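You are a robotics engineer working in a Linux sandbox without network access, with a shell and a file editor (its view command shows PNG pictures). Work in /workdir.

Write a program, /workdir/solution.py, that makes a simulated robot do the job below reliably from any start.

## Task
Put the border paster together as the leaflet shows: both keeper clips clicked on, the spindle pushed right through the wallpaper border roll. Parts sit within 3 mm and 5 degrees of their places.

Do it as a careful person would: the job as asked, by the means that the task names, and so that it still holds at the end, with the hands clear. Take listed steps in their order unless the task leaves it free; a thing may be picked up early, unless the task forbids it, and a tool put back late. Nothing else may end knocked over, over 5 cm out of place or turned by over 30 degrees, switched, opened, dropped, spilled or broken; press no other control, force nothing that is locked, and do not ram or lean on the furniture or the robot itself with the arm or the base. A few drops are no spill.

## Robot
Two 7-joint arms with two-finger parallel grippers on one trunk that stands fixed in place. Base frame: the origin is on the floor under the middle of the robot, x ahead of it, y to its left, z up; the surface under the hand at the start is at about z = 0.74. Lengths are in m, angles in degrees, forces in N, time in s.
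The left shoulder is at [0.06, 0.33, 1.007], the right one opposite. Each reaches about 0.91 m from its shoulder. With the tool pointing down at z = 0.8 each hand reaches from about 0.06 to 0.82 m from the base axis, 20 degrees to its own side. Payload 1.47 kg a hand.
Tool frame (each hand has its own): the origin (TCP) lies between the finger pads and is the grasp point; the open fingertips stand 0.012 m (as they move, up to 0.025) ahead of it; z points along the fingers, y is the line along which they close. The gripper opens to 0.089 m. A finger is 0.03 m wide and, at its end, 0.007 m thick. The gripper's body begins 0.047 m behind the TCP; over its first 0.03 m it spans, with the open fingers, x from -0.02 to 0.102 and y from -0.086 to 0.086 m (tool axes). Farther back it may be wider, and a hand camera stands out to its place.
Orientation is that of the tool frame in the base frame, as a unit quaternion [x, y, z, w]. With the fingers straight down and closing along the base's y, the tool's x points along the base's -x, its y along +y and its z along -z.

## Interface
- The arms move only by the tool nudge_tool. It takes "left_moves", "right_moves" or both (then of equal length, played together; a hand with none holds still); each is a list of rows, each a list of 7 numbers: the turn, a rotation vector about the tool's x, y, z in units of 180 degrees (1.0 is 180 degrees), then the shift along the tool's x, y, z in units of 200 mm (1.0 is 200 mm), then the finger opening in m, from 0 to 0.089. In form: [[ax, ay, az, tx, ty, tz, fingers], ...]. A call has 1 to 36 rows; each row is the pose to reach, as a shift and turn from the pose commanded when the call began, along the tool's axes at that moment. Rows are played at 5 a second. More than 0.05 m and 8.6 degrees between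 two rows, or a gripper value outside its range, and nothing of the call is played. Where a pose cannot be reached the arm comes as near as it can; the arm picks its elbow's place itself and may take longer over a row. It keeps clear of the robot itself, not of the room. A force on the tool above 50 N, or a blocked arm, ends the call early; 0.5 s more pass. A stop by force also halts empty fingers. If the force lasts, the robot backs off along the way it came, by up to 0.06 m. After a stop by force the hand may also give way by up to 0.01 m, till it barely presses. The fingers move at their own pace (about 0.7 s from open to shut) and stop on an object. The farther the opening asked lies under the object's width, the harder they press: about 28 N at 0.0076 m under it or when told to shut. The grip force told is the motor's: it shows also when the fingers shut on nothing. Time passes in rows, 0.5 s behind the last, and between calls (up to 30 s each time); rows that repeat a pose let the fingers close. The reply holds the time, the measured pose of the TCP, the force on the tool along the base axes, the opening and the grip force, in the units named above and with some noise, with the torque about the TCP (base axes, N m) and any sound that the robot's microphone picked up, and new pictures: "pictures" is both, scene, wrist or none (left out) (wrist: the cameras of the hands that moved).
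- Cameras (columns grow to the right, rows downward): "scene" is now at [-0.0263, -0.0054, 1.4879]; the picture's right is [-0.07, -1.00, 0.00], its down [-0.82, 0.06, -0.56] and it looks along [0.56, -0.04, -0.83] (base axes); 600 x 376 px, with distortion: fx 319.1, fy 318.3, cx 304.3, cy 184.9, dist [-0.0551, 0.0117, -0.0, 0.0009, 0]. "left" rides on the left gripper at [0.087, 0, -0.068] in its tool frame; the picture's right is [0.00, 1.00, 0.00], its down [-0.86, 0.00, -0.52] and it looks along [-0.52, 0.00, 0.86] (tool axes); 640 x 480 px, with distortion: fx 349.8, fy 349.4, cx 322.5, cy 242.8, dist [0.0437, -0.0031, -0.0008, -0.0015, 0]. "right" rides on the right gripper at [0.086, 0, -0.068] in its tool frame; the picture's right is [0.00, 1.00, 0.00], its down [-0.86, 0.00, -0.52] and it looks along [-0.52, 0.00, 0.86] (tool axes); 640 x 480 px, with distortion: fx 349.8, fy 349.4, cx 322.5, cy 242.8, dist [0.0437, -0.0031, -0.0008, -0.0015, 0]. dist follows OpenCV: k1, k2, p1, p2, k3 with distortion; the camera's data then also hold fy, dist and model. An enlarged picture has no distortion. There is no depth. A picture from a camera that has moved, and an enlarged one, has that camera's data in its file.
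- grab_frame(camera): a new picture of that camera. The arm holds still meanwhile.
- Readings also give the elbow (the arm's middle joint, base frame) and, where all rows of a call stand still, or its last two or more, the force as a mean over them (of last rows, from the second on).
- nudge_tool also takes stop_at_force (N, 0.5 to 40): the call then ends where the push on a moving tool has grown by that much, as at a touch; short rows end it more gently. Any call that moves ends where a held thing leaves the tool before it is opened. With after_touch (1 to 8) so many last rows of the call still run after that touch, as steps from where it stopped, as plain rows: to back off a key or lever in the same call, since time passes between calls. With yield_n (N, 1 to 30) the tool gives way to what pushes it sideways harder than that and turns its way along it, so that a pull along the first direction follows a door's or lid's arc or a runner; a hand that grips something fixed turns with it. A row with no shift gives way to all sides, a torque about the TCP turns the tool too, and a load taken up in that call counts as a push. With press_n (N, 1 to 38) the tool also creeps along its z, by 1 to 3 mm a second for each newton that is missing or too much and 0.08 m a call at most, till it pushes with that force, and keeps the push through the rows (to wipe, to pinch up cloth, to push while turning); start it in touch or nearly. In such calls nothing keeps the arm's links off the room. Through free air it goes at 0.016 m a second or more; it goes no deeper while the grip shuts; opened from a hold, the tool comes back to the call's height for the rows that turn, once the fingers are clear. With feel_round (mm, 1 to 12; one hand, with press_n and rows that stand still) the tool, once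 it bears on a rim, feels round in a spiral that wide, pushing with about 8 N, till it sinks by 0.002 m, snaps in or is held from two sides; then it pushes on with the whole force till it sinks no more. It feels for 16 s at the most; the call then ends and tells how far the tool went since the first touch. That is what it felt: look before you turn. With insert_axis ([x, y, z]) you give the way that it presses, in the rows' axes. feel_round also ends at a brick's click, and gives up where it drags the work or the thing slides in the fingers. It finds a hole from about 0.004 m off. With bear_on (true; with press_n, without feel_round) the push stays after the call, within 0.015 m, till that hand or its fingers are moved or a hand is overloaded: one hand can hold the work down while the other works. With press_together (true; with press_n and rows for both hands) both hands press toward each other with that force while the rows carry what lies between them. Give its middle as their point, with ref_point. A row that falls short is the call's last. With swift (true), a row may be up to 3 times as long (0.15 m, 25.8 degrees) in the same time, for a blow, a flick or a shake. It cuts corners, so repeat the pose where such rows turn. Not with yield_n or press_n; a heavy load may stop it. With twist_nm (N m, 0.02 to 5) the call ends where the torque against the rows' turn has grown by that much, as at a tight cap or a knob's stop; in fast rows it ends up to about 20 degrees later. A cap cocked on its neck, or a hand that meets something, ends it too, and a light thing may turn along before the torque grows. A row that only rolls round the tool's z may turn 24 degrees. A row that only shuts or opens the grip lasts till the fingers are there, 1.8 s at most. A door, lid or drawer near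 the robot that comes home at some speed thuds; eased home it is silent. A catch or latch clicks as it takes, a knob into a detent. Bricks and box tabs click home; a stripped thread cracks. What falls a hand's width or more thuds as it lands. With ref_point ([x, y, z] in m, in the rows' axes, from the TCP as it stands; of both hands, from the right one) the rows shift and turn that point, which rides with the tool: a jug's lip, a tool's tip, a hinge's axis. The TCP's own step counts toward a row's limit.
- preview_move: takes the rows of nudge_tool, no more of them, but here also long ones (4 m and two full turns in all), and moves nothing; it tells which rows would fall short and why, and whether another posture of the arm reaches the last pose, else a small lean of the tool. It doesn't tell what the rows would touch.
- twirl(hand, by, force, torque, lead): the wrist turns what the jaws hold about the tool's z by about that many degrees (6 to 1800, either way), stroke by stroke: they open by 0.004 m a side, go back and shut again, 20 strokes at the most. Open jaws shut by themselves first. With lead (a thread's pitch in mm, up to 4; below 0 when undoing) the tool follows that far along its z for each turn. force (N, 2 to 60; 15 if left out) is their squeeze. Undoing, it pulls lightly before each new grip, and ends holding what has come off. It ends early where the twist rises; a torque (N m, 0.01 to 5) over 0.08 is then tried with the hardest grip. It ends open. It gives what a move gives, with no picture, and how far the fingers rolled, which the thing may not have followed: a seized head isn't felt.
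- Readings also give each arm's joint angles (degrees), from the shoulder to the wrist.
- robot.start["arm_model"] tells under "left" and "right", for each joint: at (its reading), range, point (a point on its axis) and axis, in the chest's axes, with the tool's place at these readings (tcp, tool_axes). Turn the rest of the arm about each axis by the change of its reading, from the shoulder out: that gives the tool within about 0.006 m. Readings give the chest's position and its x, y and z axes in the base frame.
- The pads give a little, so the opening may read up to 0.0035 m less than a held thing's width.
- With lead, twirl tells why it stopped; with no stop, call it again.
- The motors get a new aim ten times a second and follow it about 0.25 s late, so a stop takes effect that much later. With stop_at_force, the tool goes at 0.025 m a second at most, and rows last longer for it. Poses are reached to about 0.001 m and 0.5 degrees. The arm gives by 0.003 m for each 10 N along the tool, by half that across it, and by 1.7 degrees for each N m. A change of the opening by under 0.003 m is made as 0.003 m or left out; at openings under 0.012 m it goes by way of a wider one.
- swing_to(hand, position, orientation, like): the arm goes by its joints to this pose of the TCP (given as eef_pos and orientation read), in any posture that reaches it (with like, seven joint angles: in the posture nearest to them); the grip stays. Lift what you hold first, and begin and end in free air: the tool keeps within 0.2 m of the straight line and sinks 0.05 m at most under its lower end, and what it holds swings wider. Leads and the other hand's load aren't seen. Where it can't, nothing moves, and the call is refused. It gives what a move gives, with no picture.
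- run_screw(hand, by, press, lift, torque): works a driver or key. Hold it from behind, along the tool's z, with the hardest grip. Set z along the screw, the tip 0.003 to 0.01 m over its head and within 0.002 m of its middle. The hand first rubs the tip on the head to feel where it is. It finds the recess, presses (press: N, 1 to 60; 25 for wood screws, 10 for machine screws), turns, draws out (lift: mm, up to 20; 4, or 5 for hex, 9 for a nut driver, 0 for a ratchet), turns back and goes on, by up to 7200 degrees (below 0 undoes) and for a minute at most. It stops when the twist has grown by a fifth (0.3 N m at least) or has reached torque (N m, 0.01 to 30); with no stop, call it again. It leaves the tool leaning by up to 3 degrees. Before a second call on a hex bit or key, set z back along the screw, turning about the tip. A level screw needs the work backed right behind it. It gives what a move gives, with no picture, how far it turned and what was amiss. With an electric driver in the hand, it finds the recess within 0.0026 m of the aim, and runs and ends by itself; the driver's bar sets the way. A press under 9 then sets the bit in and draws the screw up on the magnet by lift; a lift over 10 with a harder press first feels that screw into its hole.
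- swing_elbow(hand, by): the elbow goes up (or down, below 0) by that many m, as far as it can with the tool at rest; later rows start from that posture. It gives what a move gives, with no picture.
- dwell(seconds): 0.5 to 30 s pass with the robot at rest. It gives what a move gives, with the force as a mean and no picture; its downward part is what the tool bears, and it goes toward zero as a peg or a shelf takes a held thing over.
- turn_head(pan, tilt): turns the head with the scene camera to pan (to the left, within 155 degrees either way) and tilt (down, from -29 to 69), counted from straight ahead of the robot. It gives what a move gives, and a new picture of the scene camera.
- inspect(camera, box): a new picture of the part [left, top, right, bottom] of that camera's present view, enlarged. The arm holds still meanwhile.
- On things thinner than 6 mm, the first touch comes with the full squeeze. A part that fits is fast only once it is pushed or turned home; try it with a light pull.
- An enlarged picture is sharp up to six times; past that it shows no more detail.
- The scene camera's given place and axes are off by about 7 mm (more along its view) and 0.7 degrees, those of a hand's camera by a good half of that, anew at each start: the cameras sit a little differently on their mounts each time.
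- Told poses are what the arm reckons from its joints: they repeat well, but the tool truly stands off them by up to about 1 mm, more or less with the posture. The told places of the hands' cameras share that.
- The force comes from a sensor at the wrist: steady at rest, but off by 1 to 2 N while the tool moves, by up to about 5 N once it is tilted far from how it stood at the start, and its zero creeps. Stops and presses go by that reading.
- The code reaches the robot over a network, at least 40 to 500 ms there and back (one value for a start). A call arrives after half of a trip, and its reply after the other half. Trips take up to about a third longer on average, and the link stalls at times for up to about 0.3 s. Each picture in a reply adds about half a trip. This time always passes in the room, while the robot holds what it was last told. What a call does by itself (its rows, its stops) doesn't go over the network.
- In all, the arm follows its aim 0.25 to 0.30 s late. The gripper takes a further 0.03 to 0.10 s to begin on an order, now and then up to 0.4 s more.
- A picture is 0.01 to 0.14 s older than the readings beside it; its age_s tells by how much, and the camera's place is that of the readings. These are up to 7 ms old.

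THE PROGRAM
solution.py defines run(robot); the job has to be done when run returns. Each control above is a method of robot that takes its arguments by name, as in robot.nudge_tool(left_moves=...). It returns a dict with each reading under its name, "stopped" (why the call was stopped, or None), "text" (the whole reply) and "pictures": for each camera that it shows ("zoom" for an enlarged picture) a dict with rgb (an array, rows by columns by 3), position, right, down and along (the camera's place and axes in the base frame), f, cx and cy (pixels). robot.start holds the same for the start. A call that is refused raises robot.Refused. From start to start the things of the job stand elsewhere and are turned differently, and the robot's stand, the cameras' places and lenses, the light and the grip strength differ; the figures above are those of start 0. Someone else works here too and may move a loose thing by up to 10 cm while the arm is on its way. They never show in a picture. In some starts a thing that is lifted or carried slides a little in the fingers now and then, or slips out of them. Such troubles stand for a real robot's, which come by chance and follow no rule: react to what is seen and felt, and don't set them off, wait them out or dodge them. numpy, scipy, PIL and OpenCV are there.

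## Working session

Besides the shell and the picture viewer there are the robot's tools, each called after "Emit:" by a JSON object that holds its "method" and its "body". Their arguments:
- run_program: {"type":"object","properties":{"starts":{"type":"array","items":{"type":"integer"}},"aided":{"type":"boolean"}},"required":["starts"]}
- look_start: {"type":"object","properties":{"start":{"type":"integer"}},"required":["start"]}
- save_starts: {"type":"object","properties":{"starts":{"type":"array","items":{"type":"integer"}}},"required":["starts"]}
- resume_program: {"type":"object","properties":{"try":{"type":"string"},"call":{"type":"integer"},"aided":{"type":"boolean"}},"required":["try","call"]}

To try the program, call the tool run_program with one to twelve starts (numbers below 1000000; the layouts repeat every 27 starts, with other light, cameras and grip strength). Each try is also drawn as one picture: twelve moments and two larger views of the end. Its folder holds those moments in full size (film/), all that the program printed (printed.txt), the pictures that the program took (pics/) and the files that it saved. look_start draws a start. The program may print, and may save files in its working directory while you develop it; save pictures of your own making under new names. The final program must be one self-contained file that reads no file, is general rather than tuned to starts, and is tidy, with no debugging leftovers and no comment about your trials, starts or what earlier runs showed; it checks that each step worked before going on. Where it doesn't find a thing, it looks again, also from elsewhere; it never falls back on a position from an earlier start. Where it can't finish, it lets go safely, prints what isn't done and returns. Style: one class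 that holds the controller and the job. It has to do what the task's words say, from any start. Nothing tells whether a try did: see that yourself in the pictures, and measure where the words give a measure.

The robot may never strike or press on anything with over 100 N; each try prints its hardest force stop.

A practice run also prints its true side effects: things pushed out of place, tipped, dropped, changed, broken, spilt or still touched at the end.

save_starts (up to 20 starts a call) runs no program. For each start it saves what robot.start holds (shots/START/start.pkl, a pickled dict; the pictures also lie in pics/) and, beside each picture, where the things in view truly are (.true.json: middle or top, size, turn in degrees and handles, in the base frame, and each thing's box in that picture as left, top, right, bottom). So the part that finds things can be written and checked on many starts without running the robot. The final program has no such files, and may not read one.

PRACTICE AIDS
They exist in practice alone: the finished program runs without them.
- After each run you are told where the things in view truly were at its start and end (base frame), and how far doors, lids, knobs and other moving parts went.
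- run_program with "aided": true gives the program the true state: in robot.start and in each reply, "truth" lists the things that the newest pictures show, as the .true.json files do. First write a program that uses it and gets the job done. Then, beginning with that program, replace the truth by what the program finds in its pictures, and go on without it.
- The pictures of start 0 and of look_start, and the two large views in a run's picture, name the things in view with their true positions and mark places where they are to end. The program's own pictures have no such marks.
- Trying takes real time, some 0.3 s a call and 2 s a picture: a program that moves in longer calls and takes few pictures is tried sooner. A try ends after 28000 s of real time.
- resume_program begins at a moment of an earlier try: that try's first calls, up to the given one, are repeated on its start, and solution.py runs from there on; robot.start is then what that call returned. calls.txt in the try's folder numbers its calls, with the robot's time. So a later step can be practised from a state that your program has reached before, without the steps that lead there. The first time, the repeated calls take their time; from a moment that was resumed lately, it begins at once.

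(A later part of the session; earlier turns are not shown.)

```bash
cd /workdir && sed -n 1,450p dev/p6_job.py
```

```text
# ---------------------------------------------------------------- the job

class PasterJob:
    """Drives the robot through the leaflet's steps. A setback is raised as a RuntimeError."""

    def __init__(self, robot):
        self.robot = robot
        self.state = robot.start
        self.kinds = make_kinds()
        self.roster = {kind.name + suffix: kind for kind in self.kinds.values()
                       for suffix in ([""] if kind.count == 1 else [" 1", " 2"])}
        chest = np.array(self.state["chest position"])
        self.arms = {hand: make_arm(self.state["arm_model"][hand], chest) for hand in HANDS}
        self.aims = {hand: self.tool(hand) for hand in HANDS}
        self.openings = dict.fromkeys(HANDS, WIDE_OPEN)
        self.mounts = dict.fromkeys(HANDS, CAMERA_MOUNT)
        self.tints = {camera: table_tint(picture) for camera, picture in self.state["pictures"].items()}
        self.table = 0.74
        self.things = {}
        self.held = None
        self.unloaded = np.zeros(3)
        self.active = None
        self.worktop = None
        self.barred = []
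        self.refuted = []

    # ------------------------------------------------------------ readings

    def tool(self, hand):
        pose = shift(*self.state[hand + "_eef_pos"])
        pose[:3, :3] = Rotation.from_quat(self.state[hand + "_orientation"]).as_matrix()
        return pose

    def joints(self, hand):
        return np.array(self.state[hand + "_joint angles"])

    def opening(self, hand):
        return self.state[hand + "_opening"]

    def force(self, hand):
        return np.array(self.state[hand + "_contact_force"])

    @property
    def frame(self):
        return self.things["frame"]

    # ------------------------------------------------------------ moving

    def play(self, hand, poses, **options):
        """Plays tool poses as rows. Returns whether they ran to the end."""
        for first in range(0, len(poses), 36):
            batch, start = poses[first:first + 36], self.aims[hand]
            rows = [[*(untwist(inverse(start) @ pose) / ([np.pi] * 3 + [0.2] * 3)), self.openings[hand]] for pose in batch]
            self.state = self.robot.nudge_tool(**{hand + "_moves": np.array(rows).tolist()}, **options)
            self.aims[hand] = batch[-1]
            if self.state["stopped"]:
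                # The commanded pose stays on the rows' line, as far along as the tool got.
                line = [start] + [pose for a, b in zip([start] + batch, batch) for pose in between(a, b, 0.3 * MM)]
                self.aims[hand] = min(line, key=lambda pose: gap_between(pose, self.tool(hand)))
            # A hand that has given way is no longer aimed where it was sent.
            if np.linalg.norm(self.force(hand)) < 2.5 and gap_between(self.aims[hand], self.tool(hand)) > 3 * MM:
                self.aims[hand] = self.tool(hand)
            self.check_held()
            if self.state["stopped"]:
                return False
        return True

    def glide(self, hand, pose, step=0.03):
        """A straight move through free air."""
        for _ in range(2):
            has_run = self.play(hand, between(self.aims[hand], pose, step))
            if gap_between(self.tool(hand), pose) < 4 * MM:
                return
            self.aims[hand] = self.tool(hand)
            if not has_run:
                break
        raise RuntimeError("the arm did not get to its pose")

    def feel_to(self, hand, *poses, step=4 * MM, force=6):
        """Moves through the poses until something pushes back. Returns how far the tool is short of the last."""
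        starts = (self.aims[hand],) + poses
        self.play(hand, [pose for a, b in zip(starts, poses) for pose in between(a, b, step)], stop_at_force=force)
        return np.linalg.norm((self.tool(hand) - poses[-1])[:3, 3])

    def feel_round(self, hand, force):
        """Lets the held part feel for its opening in a small spiral, and presses it down."""
        self.play(hand, [self.aims[hand]] * 12, press_n=force, feel_round=3, insert_axis=(-self.aims[hand][2, :3]).tolist())
        self.aims[hand] = self.tool(hand)

    def ease(self, hand):
        """Takes the push or pull off a hand that bears down on something or has hold of it."""
        for _ in range(5):
            if abs(self.force(hand)[2] - self.unloaded[2]) > 2.5:
                self.play(hand, [raised(self.aims[hand], 0.3 * MM * (self.force(hand) - self.unloaded)[2])] * 2)

    def press_till_snap(self, hand):
        """Bears down harder and harder. Returns whether a snap was heard."""
        for _ in range(12):
            if "snap" not in self.state["text"] and self.force(hand)[2] - self.unloaded[2] < 29:
                self.play(hand, [raised(self.aims[hand], -1 * MM), raised(self.aims[hand], -2 * MM)])
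        return "snap" in self.state["text"]

    def set_opening(self, hand, opening):
        self.openings[hand] = float(np.clip(opening, 0, WIDE_OPEN))
        self.play(hand, [self.aims[hand]] * 2)

    def check_held(self):
        if self.held and self.opening(self.held.hand) < self.held.pinch.width - 5 * MM:
            thing, pose = self.things[self.held.name], self.tool(self.held.hand) @ self.held.grip
            thing.pose, thing.lost, thing.has_fallen = at(pose, [*pose[:2, 3], self.table]), True, thing is not self.frame
            self.held = None
            raise RuntimeError(f"the {thing.name} slipped out of the fingers")

    def cloud(self, but=()):
        """Points on all that stands about."""
        but = list(but) + ([self.held.name] if self.held else [])
        points = [apply(thing.pose, thing.kind.shape.skin) for name, thing in self.things.items() if name not in but]
        return np.vstack(points + [np.zeros((0, 3))])

    def room(self, tool, boxes, cloud):
        """The least gap between a hand's boxes and the table or the cloud."""
        return min(lowest(boxes, tool) - self.table, room_in(boxes, nearby(tool, cloud)))

    def path_room(self, hand, tools, cloud):
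        """The least gap round the hand and its load along these tool poses."""
        boxes = hand_boxes(self.opening(hand), self.opening(hand))
        rooms = [self.room(tool, boxes, cloud) for tool in tools]
        if self.held and self.held.hand == hand:
            bounds = self.things[self.held.name].kind.shape.bounds
            rooms += [min(room_in(bounds, apply(inverse(tool @ self.held.grip), cloud)),
                          lowest(bounds, tool @ self.held.grip) - self.table) for tool in tools]
        return min(rooms)

    def swing_is_clear(self, hand, start, end, cloud):
        shares = np.linspace(0, 1, 3 + int(np.abs(end - start).max() / 5))
        tools = [arm_chain(self.arms[hand], start + (end - start) * share)[0] for share in shares]
        heights = [tool[2, 3] for tool in tools]
        return min(heights) > min(heights[0], heights[-1]) - 0.04 and self.path_room(hand, tools, cloud) > 12 * MM

    def swing(self, hand, pose, joints):
        """Moves by the joints, a long way in two halves. Returns whether the hand arrived."""
        if np.abs(joints - self.joints(hand)).max() > 170:
            middle = (joints + self.joints(hand)) / 2
            if not self.swing(hand, arm_chain(self.arms[hand], middle)[0], middle):
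                return False
        try:
            self.state = self.robot.swing_to(hand=hand, position=pose[:3, 3].tolist(), like=joints.tolist(),
                                             orientation=Rotation.from_matrix(pose[:3, :3]).as_quat().tolist())
        except self.robot.Refused:
            return False
        arrived = gap_between(self.tool(hand), pose) < 3 * MM
        self.aims[hand] = pose if arrived else self.tool(hand)
        self.check_held()
        return arrived

    def routes(self, hand, goal, joints):
        """Yields ways to the goal, the lowest first, as (pose, joint angles): up, across by swings, and down."""
        arm, start = self.arms[hand], self.aims[hand]
        for detour in (False, True):
            for height in self.table + np.array([0, 0.1, 0.14, 0.17, 0.2, 0.24, 0.29, 0.35]):
                ends = [raised(pose, max(0, height - pose[2, 3])) for pose in (start, goal)]
                near = [self.joints(hand) if ends[0] is start or height <= start[2, 3] else
                        posture(arm, ends[0], self.joints(hand)), posture(arm, ends[1], joints)]
                if near[0] is None or near[1] is None:
                    continue
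                stops = list(zip(ends, near))
                if detour:
                    middle = np.r_[(near[0][0] + near[0][2] + near[1][0] + near[1][2]) / 2, 0, 0, 115, 0, 65,
                                   (near[0][6] + near[1][6]) / 2]
                    pose = arm_chain(arm, middle)[0]
                    pose = raised(pose, max(height, min(start[2, 3], goal[2, 3])) - pose[2, 3])
                    stops.insert(1, (pose, posture(arm, pose, middle)))
                if stops[1][1] is not None:
                    yield stops

    def travel(self, hand, goal, joints=None):
        """Brings a hand to a pose in free air, clear of all that is known."""
        if self.active not in (None, hand):
            self.park(self.active)
        self.active = hand
        cloud = self.cloud()
        if gap_between(self.aims[hand], goal) < 0.04 and self.path_room(hand, between(self.aims[hand], goal, 0.01), cloud) > 0:
            return self.glide(hand, goal)
        for stops in self.routes(hand, goal, joints):
            if all(self.swing_is_clear(hand, a[1], b[1], cloud) for a, b in zip(stops, stops[1:])):
                if stops[0][0][2, 3] > self.aims[hand][2, 3] + 1 * MM:
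                    self.glide(hand, stops[0][0], 0.02)
                if all(self.swing(hand, *stop) for stop in stops[1:]):
                    if stops[-1][0][2, 3] > goal[2, 3] + 1 * MM:
                        self.glide(hand, goal, 0.02)
                    return None
                break
        self.barred.append((hand, goal))
        raise RuntimeError("found no way for the arm")

    def park(self, hand):
        side = np.sign(self.arms[hand].points[0, 1])
        self.active = hand
        self.travel(hand, shift(0.36, side * 0.6, self.table + 0.3) @ turn("z", 180 + side * 42) @ DOWN)
        self.active = None

    # ------------------------------------------------------------ seeing

    def look(self, hand):
        """A picture from a hand's camera, with the fingers as screens."""
        picture = self.robot.grab_frame(camera=hand)["pictures"][hand]
        for thing in self.things.values():
            thing.view.layers.clear()
        # The camera's axes are told to more digits than the tool's.
        tool = at(told_pose(picture) @ inverse(CAMERA_MOUNT), self.state[hand + "_eef_pos"])
        doubt = ROUGH if self.mounts[hand] is CAMERA_MOUNT else SHARP
        view = make_view(picture, tool @ self.mounts[hand], doubt, self.tints[hand])
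        view.tool = tool
        view.screens = [(finger_model(self.opening(hand)), tool), (link_model(self.opening(hand)), tool)]
        if self.held and self.held.hand == hand:
            self.things[self.held.name].pose = tool @ self.held.grip
        return view

    def look_at(self, target, bearing, slope, distance, hands=None):
        """A picture of the target from about that side, or None if no arm can get there."""
        if hands is None:
            hands = sorted(HANDS, key=lambda hand: abs(self.arms[hand].points[0, 1] - target[1]) - 0.3 * (hand == self.active))
        cloud = self.cloud()
        for aside, steeper, hand in itertools.product((0, 25, -25, 50, -50), (0, 12, -12), hands):
            pose = camera_pose(np.array(target), bearing + aside, slope + steeper, distance)
            if posture(self.arms[hand], pose) is not None and self.path_room(hand, [pose], cloud) > 0.03:
                try:
                    self.travel(hand, pose)
                except RuntimeError:
                    continue
                if self.openings[hand] < WIDE_OPEN:
                    self.set_opening(hand, WIDE_OPEN)
                return self.look(hand)
        return None

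    def others(self, name):
        """The things whose whereabouts are known, but for this one and what is fitted to it."""
        return [thing for key, thing in self.things.items() if key != name and not thing.lost
                and (thing.place is None or not (self.frame.lost or name == "frame"))]

    def loose(self):
        return [thing for name, thing in self.things.items()
                if thing.place is None and not (self.held and self.held.name == name)]

    def fitted(self):
        return [thing for thing in self.things.values() if thing.place is not None]

    def unfound(self):
        return [name for name in self.roster if name not in self.things or self.things[name].lost]

    def move_frame_to(self, pose):
        self.frame.pose = pose
        for thing in self.fitted():
            thing.pose = pose @ thing.place

    def set_place(self, thing, place):
        """Notes that a part is fitted at a place in the frame, or with None that it is not."""
        thing.place, thing.lost, thing.has_fallen = place, place is None, place is None
        self.frame.kind.shape.riders = [(part.kind.shape, part.place) for part in self.fitted()]
        self.move_frame_to(self.frame.pose)

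    def remeasure(self, view, thing):
        """Fits a loose thing anew. Returns whether the picture shows it where it was."""
        others = self.others(thing.name)
        fit = settle([view], thing.kind, thing.pose, self.table, others, (4 if thing.view.doubt == SHARP else 10) * MM)
        mark_unexplained([view], others)
        if merit([view], thing.kind, fit) < 0:
            return False
        is_flat = not thing.kind.round and abs(apply(fit.pose, thing.kind.shape.corners)[:, 2].min() - self.table) < 3 * MM
        if view.doubt == thing.view.doubt == SHARP and not (is_flat and np.abs(fit.pose[2, :3]).max() > 0.998):
            both = settle([view, thing.view], thing.kind, fit.pose, self.table, others, 3 * MM)
            fit = both if both.share > 0.85 * fit.share else fit
        thing.pose, thing.view, thing.lost = fit.pose, view, False
        if thing.name == "frame":
            self.move_frame_to(fit.pose)
        return True

    def note(self, name, pose, view):
        thing = self.things.setdefault(name, SimpleNamespace(name=name, kind=self.roster[name], place=None))
        thing.pose, thing.view, thing.lost, thing.has_fallen = pose, view, False, False
        if name == "frame":
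            self.move_frame_to(pose)

    def discover(self, views, names, earlier=()):
        """Searches pictures for things. The best finds come first, as they may explain what others seemed to be."""
        fallen = [thing.name for thing in self.loose() if thing.has_fallen and not thing.kind.round]
        while True:
            names = [name for name in names if name in self.unfound() and name not in ("leaflet", *fallen)]
            known, finds, taken = self.others(None), [], []
            mark_unexplained([*views, *earlier], known)
            for name, view in itertools.product({self.roster[name].name: name for name in names[::-1]}.values(), views):
                kind = self.roster[name]
                fit = find(view, [*views, *earlier], kind, self.table, known)
                if fit:
                    doubts = sum(sort is kind and np.linalg.norm((pose - fit.pose)[:3, 3]) < 0.03 for sort, pose in self.refuted)
                    finds.append((fit.merit - 0.15 * doubts, name, fit))
            for _, name, fit in sorted(finds, key=lambda found: -found[0]):
                radius = self.roster[name].shape.radius
                if all(name != other and np.linalg.norm((fit.pose - pose)[:3, 3]) > max(radius, size) for other, pose, size in taken):
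                    self.note(name, fit.pose, fit.view)
                taken.append((name, fit.pose, radius))
            if not finds:
                return

    def note_leaflet(self, views, margin):
        mark_unexplained(views, [self.frame])
        pose = find_leaflet(views, self.frame.pose)
        if pose is not None:
            self.note("leaflet", pose @ shift(y=-margin), views[0])

    def take_stock(self, views):
        """Finds all things in a set of pictures, the large ones first."""
        self.note_leaflet(views, 0)
        self.discover(views, ["rest"])
        self.discover(views, self.roster)

    def observe(self, view, wanted=None, earlier=()):
        """Brings the loose things in a picture up to date, and looks in it for those that are missing."""
        for thing in [thing for thing in self.loose() if not thing.has_fallen]:
            shown = share_shown(view, thing.kind.shape, thing.pose, self.others(thing.name))
            if (shown > 0.5 or thing.name == wanted) and thing.name != "leaflet" and not self.remeasure(view, thing):
                if not thing.lost and (shown > 0.8 or thing.name == wanted):
                    thing.lost = True
                    self.refuted.append((thing.kind, thing.pose))
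        self.discover([view], self.roster, earlier)

    def search(self, name):
        """Looks for a thing where it was last seen, then all over the table. Returns whether it is found."""
        middle = self.frame.pose[:2, 3] if "frame" in self.things else np.array([0.5, 0.0])
        spots = [middle + aside for aside in itertools.product((-0.14, 0.1), (-0.48, -0.24, 0, 0.2, 0.4))]
        looks = [(spot, *side) for side in ((180, 75), (80, 60), (-80, 60)) for spot in spots]
        if name in self.things:
            start = self.things[name].pose[:2, 3]
            near = sorted(spots, key=lambda spot: np.linalg.norm(spot - start))[:4]
            looks = ([(start, 180, 80), (start, 90, 60), (start, -90, 60), (start, 180, 55)]
                     + [(spot, 135, 70) for spot in near] + looks)
        views = []
        for spot, bearing, slope in looks:
            view = name in self.unfound() and self.look_at([*spot, self.table], bearing, slope, 0.32)
            if view:
                self.observe(view, name, views[-4:])
                views = views[-7:] + [view]
                if len(views) > 2 and name != "frame" and name in self.unfound():
                    mark_unexplained(views, self.others(name))
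                    fit = find_tumbled(views, self.roster[name], self.table, self.others(name))
                    if fit:
                        self.note(name, fit.pose, fit.view)
        return name not in self.unfound()

    def find_frame(self):
        """Finds the frame and the leaflet behind it with the head camera, the arms out of its way."""
        for hand in HANDS:
            self.glide(hand, raised(self.aims[hand], max(0, self.table + 0.33 - self.aims[hand][2, 3])))
            self.park(hand)
        pan, tilt = self.state["head pan, tilt"]
        for more_pan, more_tilt in ((0, 0), (0, -12), (25, -5), (-25, -5)):
            if {"frame", "leaflet"} & set(self.unfound()):
                picture = self.robot.turn_head(pan=pan + more_pan, tilt=tilt + more_tilt)["pictures"]["scene"]
                view = make_view(picture, told_pose(picture), ROUGH, self.tints["scene"])
                self.discover([view], ["frame"])
                if "frame" in self.things:
                    self.note_leaflet([view], 0.02)
        if not self.search("frame"):
            raise RuntimeError("the frame is nowhere to be seen")

    def calibrate(self, hand):
        """Finds how a camera sits on its hand, from views of the frame and of the fingers."""
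        sightings = []
        for bearing, slope in ((-100, 55), (100, 55), (180, 85), (50, 70), (-50, 70), (180, 55)):
            view = self.look_at(self.frame.pose[:3, 3] + [0, 0, 0.04], bearing, slope, 0.27, [hand]) if len(sightings) < 4 else None
            if view is not None:
                self.observe_frame(view)
                fit = fit_edges([view], self.frame.kind.shape, self.frame.pose, [0.7 * DEG] * 3 + [8 * MM] * 3, 6 * MM)
                if fit.share > 0.5:
                    sightings.append((view, inverse(view.pose) @ fit.pose))
        if len(sightings) < 3:
            raise RuntimeError("the frame is not where it was seen")
        self.mounts[hand], pose = solve_mount(sightings, self.frame.pose)
        self.table = pose[2, 3]
        self.move_frame_to(pose)

    def observe_frame(self, view):
        self.frame.lost = not self.remeasure(view, self.frame)
        self.discover([view], ["frame"])

    def survey(self):
        """Looks over the table from above and notes where things may be set down."""
        spots = ((0.06, 0.32), (-0.16, 0.3), (-0.16, 0.04), (0.07, 0), (0.07, -0.26), (-0.16, -0.19), (-0.1, -0.42))
        views = [self.look_at(self.frame.pose[:3, 3] + [ahead, aside, 0], 180, 80, 0.38) for ahead, aside in spots]
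        self.take_stock([view for view in views if view is not None])
        corners = [apply(thing.pose, thing.kind.shape.corners)[:, :2] for thing in self.things.values() if thing.name != "pot"]
        self.worktop = ConvexHull(np.vstack(corners)).equations

    # ------------------------------------------------------------ planning

    def stance(self, hand, tools, pinch, gaps, cloud):
        """Cost, finger gap and joint angles for working at the first of these tool poses, or None."""
        if any(other == hand and gap_between(pose, at(tools[0], pose[:3, 3])) < 0.01
               and np.linalg.norm((pose - tools[0])[:2, 3]) < 0.02 for other, pose in self.barred):
            return None
        for rank, gap in enumerate(gaps):
            boxes, room = hand_boxes(min(pinch.width + gap, WIDE_OPEN), pinch.width), np.inf
            if lowest(boxes, tools[0]) < self.table:
                return None
            if rank == 0:
                joints = posture(self.arms[hand], tools[0])
                if joints is None or leeway(self.arms[hand], solve_joints(self.arms[hand], tools[-1], joints)) < 7:
                    return None
            for tool in tools:
                room = min(room, room_in(boxes, nearby(tool, cloud)))
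                if room < 0:
                    break
            if room >= 0:
                cost = rank + max(0, 3 - room / MM) / 3 + max(0, 25 - leeway(self.arms[hand], joints)) / 15
                return SimpleNamespace(cost=cost + (abs(joints[4]) > 100), gap=gap, joints=joints, tool=tools[0])
        return None

    def best_stance(self, hand, poses, way, grip, pinch, gaps, cloud):
        """The cheapest stance for a grip among a thing's (cost, pose) choices; way makes the poses the tool passes."""
        best = None
        for cost, pose in poses:
            if best is None or cost < best.cost:
                found = self.stance(hand, way(pose @ inverse(grip)), pinch, gaps, cloud)
                if found and (best is None or found.cost + cost < best.cost):
                    best, found.pose, found.cost = found, pose, found.cost + cost
        return best

    def way_up(self, tool):
        tools = [backed(tool, by) for by in (0, 0.02, 0.045, 0.07)]
        return tools + [raised(tool, 0.03)] * bool(abs(tool[2, 1]) > 0.1) + [raised(tools[-1], max(0, self.table + 0.085 - tool[2, 3]))]

    def way_out(self, tool):
        out = [shift(*(by * self.frame.pose[:3, 0])) @ tool for by in np.linspace(0, SPINDLE_RUN, 8)]
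        return out + self.way_up(out[-1])[1:]

    def is_covered(self, thing, but=()):
        """Whether another loose part lies over the thing."""
        points = apply(thing.pose, thing.kind.shape.skin[::3])
        return any(hidden(thing.pose[:3, 3] + [0, 0, 10], points, other.kind.shape, other.pose, 1.5 * MM).any()
                   for other in self.loose() if other.kind.pinches and other.name not in ("frame", thing.name, *but)
                   and other.pose[2, 3] > thing.pose[2, 3] + 5 * MM)

    def picks(self, thing, but=()):
        """Yields the ways to pick a thing up, those with the plainest grips first."""
        if self.is_covered(thing, but):
            return
        cloud, starts = self.cloud([thing.name, *but]), leans(thing.kind, thing.pose)
        cloud = cloud[np.linalg.norm(cloud[:, :2] - thing.pose[:2, 3], axis=1) < 0.35]
```

```bash
cd /workdir && sed -n 450,900p dev/p6_job.py
```

```text
        cloud = cloud[np.linalg.norm(cloud[:, :2] - thing.pose[:2, 3], axis=1) < 0.35]
        for (cost, pinch, grip), hand in itertools.product(grips(thing.kind, starts[0][1]), HANDS):
            pick = self.best_stance(hand, starts, self.way_up, grip, pinch, PICK_GAPS, cloud)
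            if pick:
                yield SimpleNamespace(cost=cost, hand=hand, name=thing.name, pinch=pinch, grip=grip, pick=pick)

    def plan(self, thing, goals, way, picks=None):
        """The best hand and grip to take a thing to one of the goals, (cost, pose) each; or None."""
        cloud, best = self.cloud([thing.name]), None
        for pick in (picks or self.picks(thing)) if goals else ():
            plan = SimpleNamespace(**vars(pick))
            if best and plan.cost > best.cost:
                break
            plan.cost += plan.pick.cost + 0.4 * (plan.hand != self.active)
            if best is None or plan.cost < best.cost:
                plan.put = self.best_stance(plan.hand, goals, way, plan.grip, plan.pinch, PUT_GAPS, cloud)
                if plan.put and (best is None or plan.cost + plan.put.cost < best.cost):
                    best, plan.cost = plan, plan.cost + plan.put.cost
        return best

    def goals_in_frame(self, kind, place):
        """The poses in which a part is at its place, and the way that it comes there."""
        pose = self.frame.pose @ place
        goals = alike(kind, pose)
        if kind.name != "spindle":
            return goals, self.way_up
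        cloud = self.cloud([name for name, thing in self.things.items()
                            if thing.place is not None or name in ("frame", "spindle", "roll")])
        lane = np.array([[(0, -1, -15), (101 + SPINDLE_RUN / MM + 8, 17, 200)]]) * MM
        return goals if room_in(lane, apply(inverse(pose), cloud)) > 0 else [], self.way_out

    def plan_fitting(self, thing, place):
        plan = self.plan(thing, *self.goals_in_frame(thing.kind, place))
        if plan:
            plan.place = inverse(self.frame.pose) @ plan.put.pose
        return plan

    def has_access(self, kind, place):
        """Whether a hand could bring such a part to its place, with the frame where it stands."""
        goals, way = self.goals_in_frame(kind, place)
        cloud = self.cloud([thing.name for thing in self.loose() if thing.kind is kind])
        return bool(goals) and any(self.best_stance(hand, goals, way, grip, pinch, PUT_GAPS, cloud)
                                   for cost, pinch, grip in grips(kind, goals[0][1]) if cost < 5 for hand in HANDS)

    def is_in_frame(self, thing):
        return bool(np.all(np.abs(apply(inverse(self.frame.pose), thing.pose[:3, 3])[:2]) < self.frame.kind.shape.bounds[0, 1, :2]))

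    def on_worktop(self, points):
        return (points[:, :2] @ self.worktop[:, :2].T + self.worktop[:, 2]).max() < 0

    def free_poses(self, thing, lie):
        """Poses to set a thing down in, the handiest first: in the rest's notches, then on open spots of the table."""
        shape, poses = thing.kind.shape, []
        if REST_AXLE_Z * MM in thing.kind.axle_heights and "rest" in self.things:
            cloud = cKDTree(self.cloud([thing.name, "rest"]))
            for y, yaw in itertools.product(REST_NOTCHES, (0, 180)):
                pose = self.things["rest"].pose @ shift(0, y * MM, REST_AXLE_Z * MM) @ turn("z", yaw)
                pose = pose @ shift(x=8 * MM * (thing.name == "spindle"))
                if cloud.query(apply(pose, shape.skin[::5]))[0].min() > 6 * MM:
                    poses.append(pose)
        cloud, spots = cKDTree(self.cloud([thing.name])[:, :2]), []
        for x, y, yaw in itertools.product(np.arange(-0.24, 0.2, 0.03), np.arange(-0.48, 0.49, 0.03), range(0, 360, 90)):
            pose = shift(x, y) @ shift(*self.frame.pose[:2, 3]) @ turn("z", heading(self.frame.pose[:, 0]) + yaw) @ lie
            if self.on_worktop(apply(pose, shape.bounds[0] + np.sign(shape.bounds[0]) * 0.015)):
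                room = cloud.query(apply(pose, shape.skin[::len(shape.skin) // 30])[:, :2])[0].min()
                reach = min(abs(np.linalg.norm((pose[:3, 3] - arm.points[0])[:2]) - 0.45) for arm in self.arms.values())
                if room > 0.025:
                    spots.append((max(0, 0.085 - room) * 5 + reach + np.linalg.norm((pose - thing.pose)[:2, 3]) / 2, pose))
        for _, pose in sorted(spots, key=lambda spot: spot[0]):
            if len(poses) < 24 and all(gap_between(pose, other) > 0.08 for other in poses):
                poses.append(pose)
        return poses

    def helpful_pose(self, thing, lie, helps):
        """A pose to set a thing down in, such that helps() holds afterwards; or None."""
        start, picks = thing.pose, list(itertools.islice(self.picks(thing), 400))
        for pose in self.free_poses(thing, lie) if picks else ():
            if self.plan(thing, alike(thing.kind, pose), self.way_up, picks):
                thing.pose = pose
                is_helpful = helps()
                thing.pose = start
                if is_helpful:
                    return pose
        return None

    # ------------------------------------------------------------ handling

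    def take(self, name, planner):
        """Grips a thing by the plan that the planner makes from a close look. Returns that plan."""
        plan = planner(self.things[name])
        for _ in range(4):
            if plan is None:
                raise RuntimeError(f"found no way to take the {name}")
            hand = plan.hand
            self.travel(hand, backed(plan.pick.tool, 0.07), plan.pick.joints)
            self.set_opening(hand, plan.pinch.width + plan.pick.gap)
            self.observe(self.look(hand), name)
            if self.things[name].lost:
                raise RuntimeError(f"the {name} is not where it was seen")
            plan = planner(self.things[name])
            if plan and plan.hand == hand and gap_between(backed(plan.pick.tool, 0.07), self.aims[hand]) < 0.03:
                break
        else:
            raise RuntimeError(f"cannot get a steady look at the {name}")
        self.openings[hand] = min(plan.pinch.width + plan.pick.gap, WIDE_OPEN)
        self.glide(hand, backed(plan.pick.tool, 0.055))
        if self.feel_to(hand, plan.pick.tool) < 4 * MM:
            self.set_opening(hand, max(0, plan.pinch.width - 0.012))
            if -4 * MM < self.opening(hand) - plan.pinch.width < 2 * MM:
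                grip = inverse(self.tool(hand)) @ plan.pick.pose
                plan.grip = at(plan.grip, [grip[0, 3], plan.grip[1, 3], grip[2, 3]])
                self.held = plan
                return plan
            self.set_opening(hand, plan.pinch.width + plan.pick.gap)
        self.glide(hand, backed(plan.pick.tool, 0.07))
        self.things[name].lost = True
        raise RuntimeError(f"the fingers missed the {name}")

    def lift(self):
        """Lifts the held part clear. One that is caught is let go."""
        held = self.held
        if self.feel_to(held.hand, raised(self.aims[held.hand], 0.03), step=5 * MM, force=10) > 8 * MM:
            self.barred.append((held.hand, held.pick.tool))
            self.feel_to(held.hand, held.pick.tool)
            self.let_go(held.pick.gap)
            raise RuntimeError(f"the {held.name} is caught")

    def let_go(self, gap):
        held, self.held = self.held, None
        self.things[held.name].pose = self.tool(held.hand) @ held.grip
        self.set_opening(held.hand, held.pinch.width + gap)
        self.glide(held.hand, backed(self.aims[held.hand], 0.02), 0.01)
        self.glide(held.hand, backed(self.aims[held.hand], 0.04))

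    def measure_held(self):
        """Measures how the part lies in the fingers. Returns the picture."""
        held, thing = self.held, self.things[self.held.name]
        view = self.look(held.hand)
        grip = inverse(view.tool) @ fit_held(view, thing.kind, held.grip, self.others(held.name)).pose
        # Little of the spindle shows, so the grip as it was taken holds unless it has plainly slid.
        knob = shift(*held.pinch.point)
        if held.name != "spindle" or gap_between(grip @ knob, held.grip @ knob) > 4.5 * MM:
            thing.pose, held.grip = view.tool @ grip, grip
        return view

    def measure_frame(self, view):
        """Measures the frame in the picture that shows the part too, so that the camera's errors cancel."""
        fit = settle([view], self.frame.kind, self.frame.pose, self.table, self.others("frame"))
        if fit.share > 0.4 and fit.count > 150:
            self.move_frame_to(fit.pose)
        elif fit.count > 300:
            self.frame.lost = True
            raise RuntimeError("the frame is not where it was seen")

    def set_down(self, pose, joints):
        """Sets the held thing down softly at a pose on the table or the rest."""
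        held = self.held
        self.travel(held.hand, raised(pose, 0.04) @ inverse(held.grip), joints)
        self.measure_held()
        self.feel_to(held.hand, raised(pose, 0.025) @ inverse(held.grip), raised(pose, -0.002) @ inverse(held.grip), force=4)
        self.let_go(PUT_GAPS[0])

    def set_aside(self, thing, pose):
        plan = self.take(thing.name, lambda thing: self.plan(thing, alike(thing.kind, pose), self.way_up))
        self.lift()
        self.set_down(plan.put.pose, plan.put.joints)
        self.observe(self.look(plan.hand), thing.name)

    def held_at(self, place, up=0.0, out=0.0):
        """The tool pose that holds the part at its place in the frame, or off it."""
        return self.frame.pose @ shift(x=out, z=up) @ place @ inverse(self.held.grip)

    def is_at(self, kind, pose, place, distance, degrees):
        error = untwist(inverse(self.frame.pose @ place) @ pose)
        return np.linalg.norm(error[3:]) < distance and np.linalg.norm(error[int(kind.round):3]) < degrees * DEG

    def hover(self, plan, out=0.0):
        """Carries the part high over the frame and measures both there. Returns its height over its place."""
        corners = apply(plan.place, self.things[plan.name].kind.shape.corners)
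        high = max(self.things[plan.name].kind.lead + 0.012, 0.115 - corners[:, 2].min())
        self.travel(plan.hand, self.held_at(plan.place, high, out), plan.put.joints)
        self.measure_frame(self.measure_held())
        self.unloaded = self.force(plan.hand)
        return high

    def lag(self, hand):
        """The level shift that makes up for how far the arm stands beside its aim."""
        return shift(*np.clip((self.aims[hand] - self.tool(hand))[:2, 3], -2 * MM, 2 * MM))

    def lower_in(self, plan):
        """Lowers the held part into its place in the frame; a clip is pressed on till it snaps."""
        hand, thing = plan.hand, self.things[plan.name]
        lead, is_clip, high = thing.kind.lead, thing.kind.name == "clip", self.hover(plan)
        if high > lead + 0.03:
            self.feel_to(hand, self.held_at(plan.place, high - 0.01), self.held_at(plan.place, lead + 0.012), step=5 * MM)
            self.measure_frame(self.measure_held())
        for attempt, (x, y) in enumerate(((0, 0), (0, 0), (0.7, 0), (-0.7, 0), (0, 1.2), (0, -1.2), (1.4, 0), (-1.4, 0))):
            place = shift(x * MM, y * MM) @ plan.place
            self.feel_to(hand, self.held_at(place, lead + 0.008), self.held_at(place, lead + 0.003), step=3 * MM)
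            way = [self.lag(hand) @ self.held_at(place, up) for up in (lead + 0.0025, 0.002 if is_clip else -0.0015)]
            self.feel_to(hand, *way, step=(1.5 if is_clip else 3) * MM, force=14 if is_clip else 6)
            if (attempt or not is_clip) and (self.tool(hand) - self.held_at(place))[2, 3] > 5 * MM:
                self.feel_round(hand, 8)
            is_low = (self.tool(hand) - self.held_at(place))[2, 3] < 6 * MM
            if is_clip:
                has_snapped = is_low and self.press_till_snap(hand)
                self.ease(hand)
                if has_snapped:
                    return None
            self.measure_frame(self.measure_held())
            # How deep the bright rod lies in the fingers is hard to see.
            is_home = self.is_at(thing.kind, thing.pose, plan.place, (5.5 if thing.name == "rod" else 2.5) * MM, 4)
            if is_home and not is_clip:
                return None
            self.play(hand, between(self.aims[hand], raised(self.aims[hand], 0.005), 1 * MM))
            if is_home and self.force(hand)[2] - self.unloaded[2] < -5:
                return self.ease(hand)
            self.feel_to(hand, self.held_at(plan.place, lead + 0.012), force=10)
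            self.measure_frame(self.measure_held())
        raise RuntimeError(f"the {plan.name} does not go into its place")

    def push_through(self, plan):
        """Pushes the held spindle through both walls and the roll, giving way to what presses it from aside."""
        hand, thing = plan.hand, self.things[plan.name]
        high = self.hover(plan, SPINDLE_RUN)
        self.feel_to(hand, self.held_at(plan.place, high - 0.01, SPINDLE_RUN), self.held_at(plan.place, 0, SPINDLE_RUN),
                     step=5 * MM)
        self.measure_frame(self.measure_held())
        knob, self.unloaded, out, give = shift(x=0.095), self.force(hand), SPINDLE_RUN, np.zeros(3)
        steer, reached = np.zeros(2), SPINDLE_RUN
        for aside in ((0, 0), (0, 0), (1.3, 0), (-1.3, 0), (2.6, 0), (-2.6, 0), (0, 1), (0, -1), (0, 0), (0.7, 0), (-0.7, 0)):
            pitch, yaw = steer + np.array(aside) * (1 if reached == SPINDLE_RUN else 0.4)
            place = shift(*plan.place[:3, 3]) @ knob @ turn("y", pitch) @ turn("z", yaw) @ inverse(knob) @ at(plan.place, 0)
            for goal in [goal for goal in (0.15, 0.1, 0.05, 0.03, 0.01, -0.001) if goal < out - 0.001]:
                way = [self.held_at(shift(*give) @ place, 0, far) for far in (out, goal)]
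                short, out = self.feel_to(hand, *way, step=3 * MM, force=7), goal
                give += (self.force(hand) - self.unloaded) @ self.frame.pose[:3, :3] * [0, 0.12 * MM, 0.25 * MM]
                if short > 4 * MM:
                    break
            self.measure_frame(self.measure_held())
            out = (inverse(self.frame.pose @ plan.place) @ thing.pose)[0, 3]
            # A spindle that twice stops just short of home has its knob against the wall.
            if out < 1.5 * MM or max(out, reached) < 4.5 * MM:
                return
            if out < reached - 0.02 or out < 4.5 * MM:
                steer, reached = np.array([pitch, yaw]), out
            out, give = min(out + 0.01, SPINDLE_RUN), give * [0, 0, 0.5]
            self.feel_to(hand, self.held_at(shift(*give) @ place, 0, out), force=10)
        self.feel_to(hand, self.held_at(place, 0, SPINDLE_RUN), force=10)
        raise RuntimeError("the spindle does not go through")

    def is_seen_at(self, thing, place, views):
        """Whether pictures show a part at this place in the frame. In doubt it is looked at from other sides too."""
        for bearing in (120, -120, None):
            if views:
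                self.measure_frame(views[-1])
                pose, others = self.frame.pose @ place, self.others(thing.name)
                fit = fit_edges(views, thing.kind.shape, pose, [3 * DEG] * 3 + [2 * MM] * 3, 3 * MM, screens_of(others))
                if (fit.share > 0.5 and colour_share(views, thing.kind, pose, others) > 0.3
                        and self.is_at(thing.kind, fit.pose, place, 3 * MM, 5)):
                    return True
            view = bearing and self.look_at((self.frame.pose @ place)[:3, 3], bearing, 60, 0.24)
            views = views + [view] if view else views
        return False

    def check_fitted(self, thing):
        if not self.is_seen_at(thing, thing.place, [self.look(self.active)]):
            self.set_place(thing, None)
            raise RuntimeError(f"the {thing.name} did not stay at its place")

    def fit_part(self, thing, place):
        plan = self.take(thing.name, lambda thing: self.plan_fitting(thing, place))
        self.lift()
        (self.push_through if thing.name == "spindle" else self.lower_in)(plan)
        self.set_place(thing, plan.place)
        self.let_go(plan.put.gap)

    # ------------------------------------------------------------ making room

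    def clear_way(self, thing, place):
        """Moves the part, or one that hems it in, so that it can be fitted. Returns whether that was possible."""
        options = [(thing, resting(thing.kind, self.table)[0], lambda: self.plan_fitting(thing, place))]
        if not next(self.picks(thing), None):
            options += [(other, resting(other.kind, self.table)[0], lambda: next(self.picks(thing), None))
                        for other in self.loose() if other.kind.pinches and other.name not in ("frame", thing.name)
                        and np.linalg.norm((other.pose - thing.pose)[:2, 3]) < 0.2 and next(self.picks(thing, [other.name]), None)]
        # A part that lies upside down is first laid on a side; one that lies in the frame is put on the table any way up.
        if not thing.kind.round and (thing.pose[2, 2] < -0.7 or self.is_in_frame(thing)):
            for side in (turn("y", 90), turn("x", 90), turn("x", 180))[:2 + self.is_in_frame(thing)]:
                options.append((thing, raised(side, self.table - apply(side, thing.kind.shape.corners)[:, 2].min()), lambda: True))
        for moved, lie, helps in options:
            pose = self.helpful_pose(moved, lie, helps)
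            if pose is not None:
                self.set_aside(moved, pose)
                return True
        return False

    def plan_drag(self, pinch, path):
        """A hand and grip to drag the frame along a path given in its own axes, or None."""
        poses = [self.frame.pose @ step for step in path]
        cloud = self.cloud([name for name, thing in self.things.items() if thing.place is not None or name == "frame"])
        choices = [grip for _, choice, grip in grips(self.frame.kind, poses[0]) if choice is pinch]
        for grip, hand in itertools.product(choices[:6], HANDS):
            tools = [pose @ inverse(grip) for pose in poses]
            pick = self.stance(hand, self.way_up(tools[0]), pinch, PICK_GAPS[1:], self.cloud(["frame"]))
            joints = pick and pick.joints
            for tool in tools + self.way_up(tools[-1]):
                if leeway(self.arms[hand], joints) < 10 or self.room(tool, hand_boxes(0.03, pinch.width), cloud) < 5 * MM:
                    break
                joints = solve_joints(self.arms[hand], tool, joints)
            else:
                pick.pose = poses[0]
                return SimpleNamespace(hand=hand, name="frame", pinch=pinch, grip=grip, pick=pick)
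        return None

    def choose_drag(self, steps):
        """The shortest drag after which the places of these steps can all be got at."""
        start = self.frame.pose
        cloud = self.cloud([name for name, thing in self.things.items() if thing.place is not None or name == "frame"])
        cloud = cloud[np.linalg.norm(cloud[:, :2] - start[:2, 3], axis=1) < 0.4][::2]
        body = np.array([[(-92, -1, -10), (92, 106, 115)]]) * MM
        pinches = [pinch for pinch in self.frame.kind.pinches if self.plan_drag(pinch, [np.eye(4)])]
        for pinch, path in itertools.islice(drags(pinches), 1000):
            if self.on_worktop(apply(start @ path[-1], self.frame.kind.shape.corners)) and all(
                    room_in(body, apply(inverse(start @ step), cloud)) > 0.01 for step in path[::-1]):
                self.move_frame_to(start @ path[-1])
                is_helpful = all(self.has_access(kind, place) for kind, place in steps[::-1])
                self.move_frame_to(start)
                if is_helpful and self.plan_drag(pinch, path):
                    return pinch, path
        raise RuntimeError("found no better spot for the frame")

    def drag_frame(self, steps):
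        pinch, path = self.choose_drag(steps)
        plan = self.take("frame", lambda frame: self.plan_drag(pinch, path))
        tools = [self.frame.pose @ step @ inverse(plan.grip) for step in path]
        self.play(plan.hand, [pose for a, b in zip(tools, tools[1:]) for pose in between(a, b, 3 * MM)])
        self.move_frame_to(self.tool(plan.hand) @ plan.grip)
        self.let_go(plan.pick.gap)
        self.observe(self.look(plan.hand), "frame")

    # ------------------------------------------------------------ the steps

    def advance(self, steps):
        """Does one thing toward the first of the steps. Returns whether that step is done."""
        kind, place = steps[0]
        if not self.search("frame"):
            raise RuntimeError("the frame is nowhere to be seen")
        for thing in self.fitted():
            if np.allclose(thing.place[:3, 3], place[:3, 3]):
                self.check_fitted(thing)
                return True
        # A part that was lost over its place may have dropped right into it.
        for thing in self.loose():
            if thing.kind is kind and thing.lost and np.linalg.norm((thing.pose - self.frame.pose @ place)[:2, 3]) < 0.02:
                if self.is_seen_at(thing, place, []):
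                    self.note(thing.name, self.frame.pose @ place, thing.view)
                    if kind.name != "clip":
                        self.set_place(thing, place)
                        return True
        names = [name for name, sort in self.roster.items()
                 if sort is kind and (name not in self.things or self.things[name].place is None)]
        if not any([self.search(name) for name in names]):
            raise RuntimeError(f"the {kind.name} is nowhere to be seen")
        # The frame is moved only when that is needed, and before the loose roll lies in it.
        ahead = steps[:2] if kind.name == "roll" else steps[:1]
        if not all(self.has_access(*step) for step in ahead):
            self.drag_frame(ahead)
            return False
        parts = [thing for thing in self.loose() if thing.kind is kind and not thing.lost]
        parts = [thing for thing in parts if self.is_in_frame(thing)] or parts
        plans = [plan for plan in (self.plan_fitting(thing, place) for thing in parts) if plan]
        if plans:
            self.fit_part(self.things[min(plans, key=lambda plan: plan.cost).name], place)
        elif not any(self.clear_way(thing, place) for thing in parts):
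            for thing in parts:
                thing.lost = True
            raise RuntimeError(f"found no way to take the {kind.name}")
        return False

    def put_back(self):
        """Returns what the hand holds to where it was taken from. What sticks fast is let go where it is."""
        held = self.held
        if held and held.name != "frame" and self.feel_to(held.hand, raised(self.aims[held.hand], 0.03), force=8) < 5 * MM:
            self.set_down(held.pick.pose, held.pick.joints)
        elif held:
            self.ease(held.hand)
            self.let_go(PUT_GAPS[-1])

    def attempt(self, action, *arguments):
        """Runs an action. Returns its result, or None after a setback."""
        try:
            return action(*arguments) or False
        except (RuntimeError, self.robot.Refused) as setback:
            print(f"Setback: {setback}.")
            return None

    def prepare(self):
        if "frame" not in self.things:
            self.find_frame()
        for hand in HANDS[::-1]:
            if self.mounts[hand] is CAMERA_MOUNT and self.search("frame"):
                self.calibrate(hand)
        self.survey()
        return True

    def work(self, steps):
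        """Does the steps in their order. Returns those that are left."""
        tries = 0
        while steps and tries < 14:
            tries += 1
            outcome = None if self.attempt(self.put_back) is None else self.attempt(self.advance, steps)
            if outcome:
                steps, tries = steps[1:], 0
            elif outcome is None:
                # Whatever went wrong may have shifted the frame, so it is looked at anew.
                self.frame.lost = True
        return steps

    def run(self):
        steps = [(self.kinds[name], place) for name, place in make_steps()]
        if any(self.attempt(self.prepare) for _ in range(3)):
            steps = self.work(steps)
        self.finish(steps)

    def finish(self, steps):
        """Frees the hands and tells how things stand."""
        if self.attempt(self.put_back) is None and self.held:
            self.attempt(self.let_go, PUT_GAPS[0])
        if self.active:
            self.attempt(self.park, self.active)
        print("Not done: " + ", ".join(kind.name for kind, _ in steps) if steps else "The paster is put together.")


def run(robot):
    PasterJob(robot).run()
```

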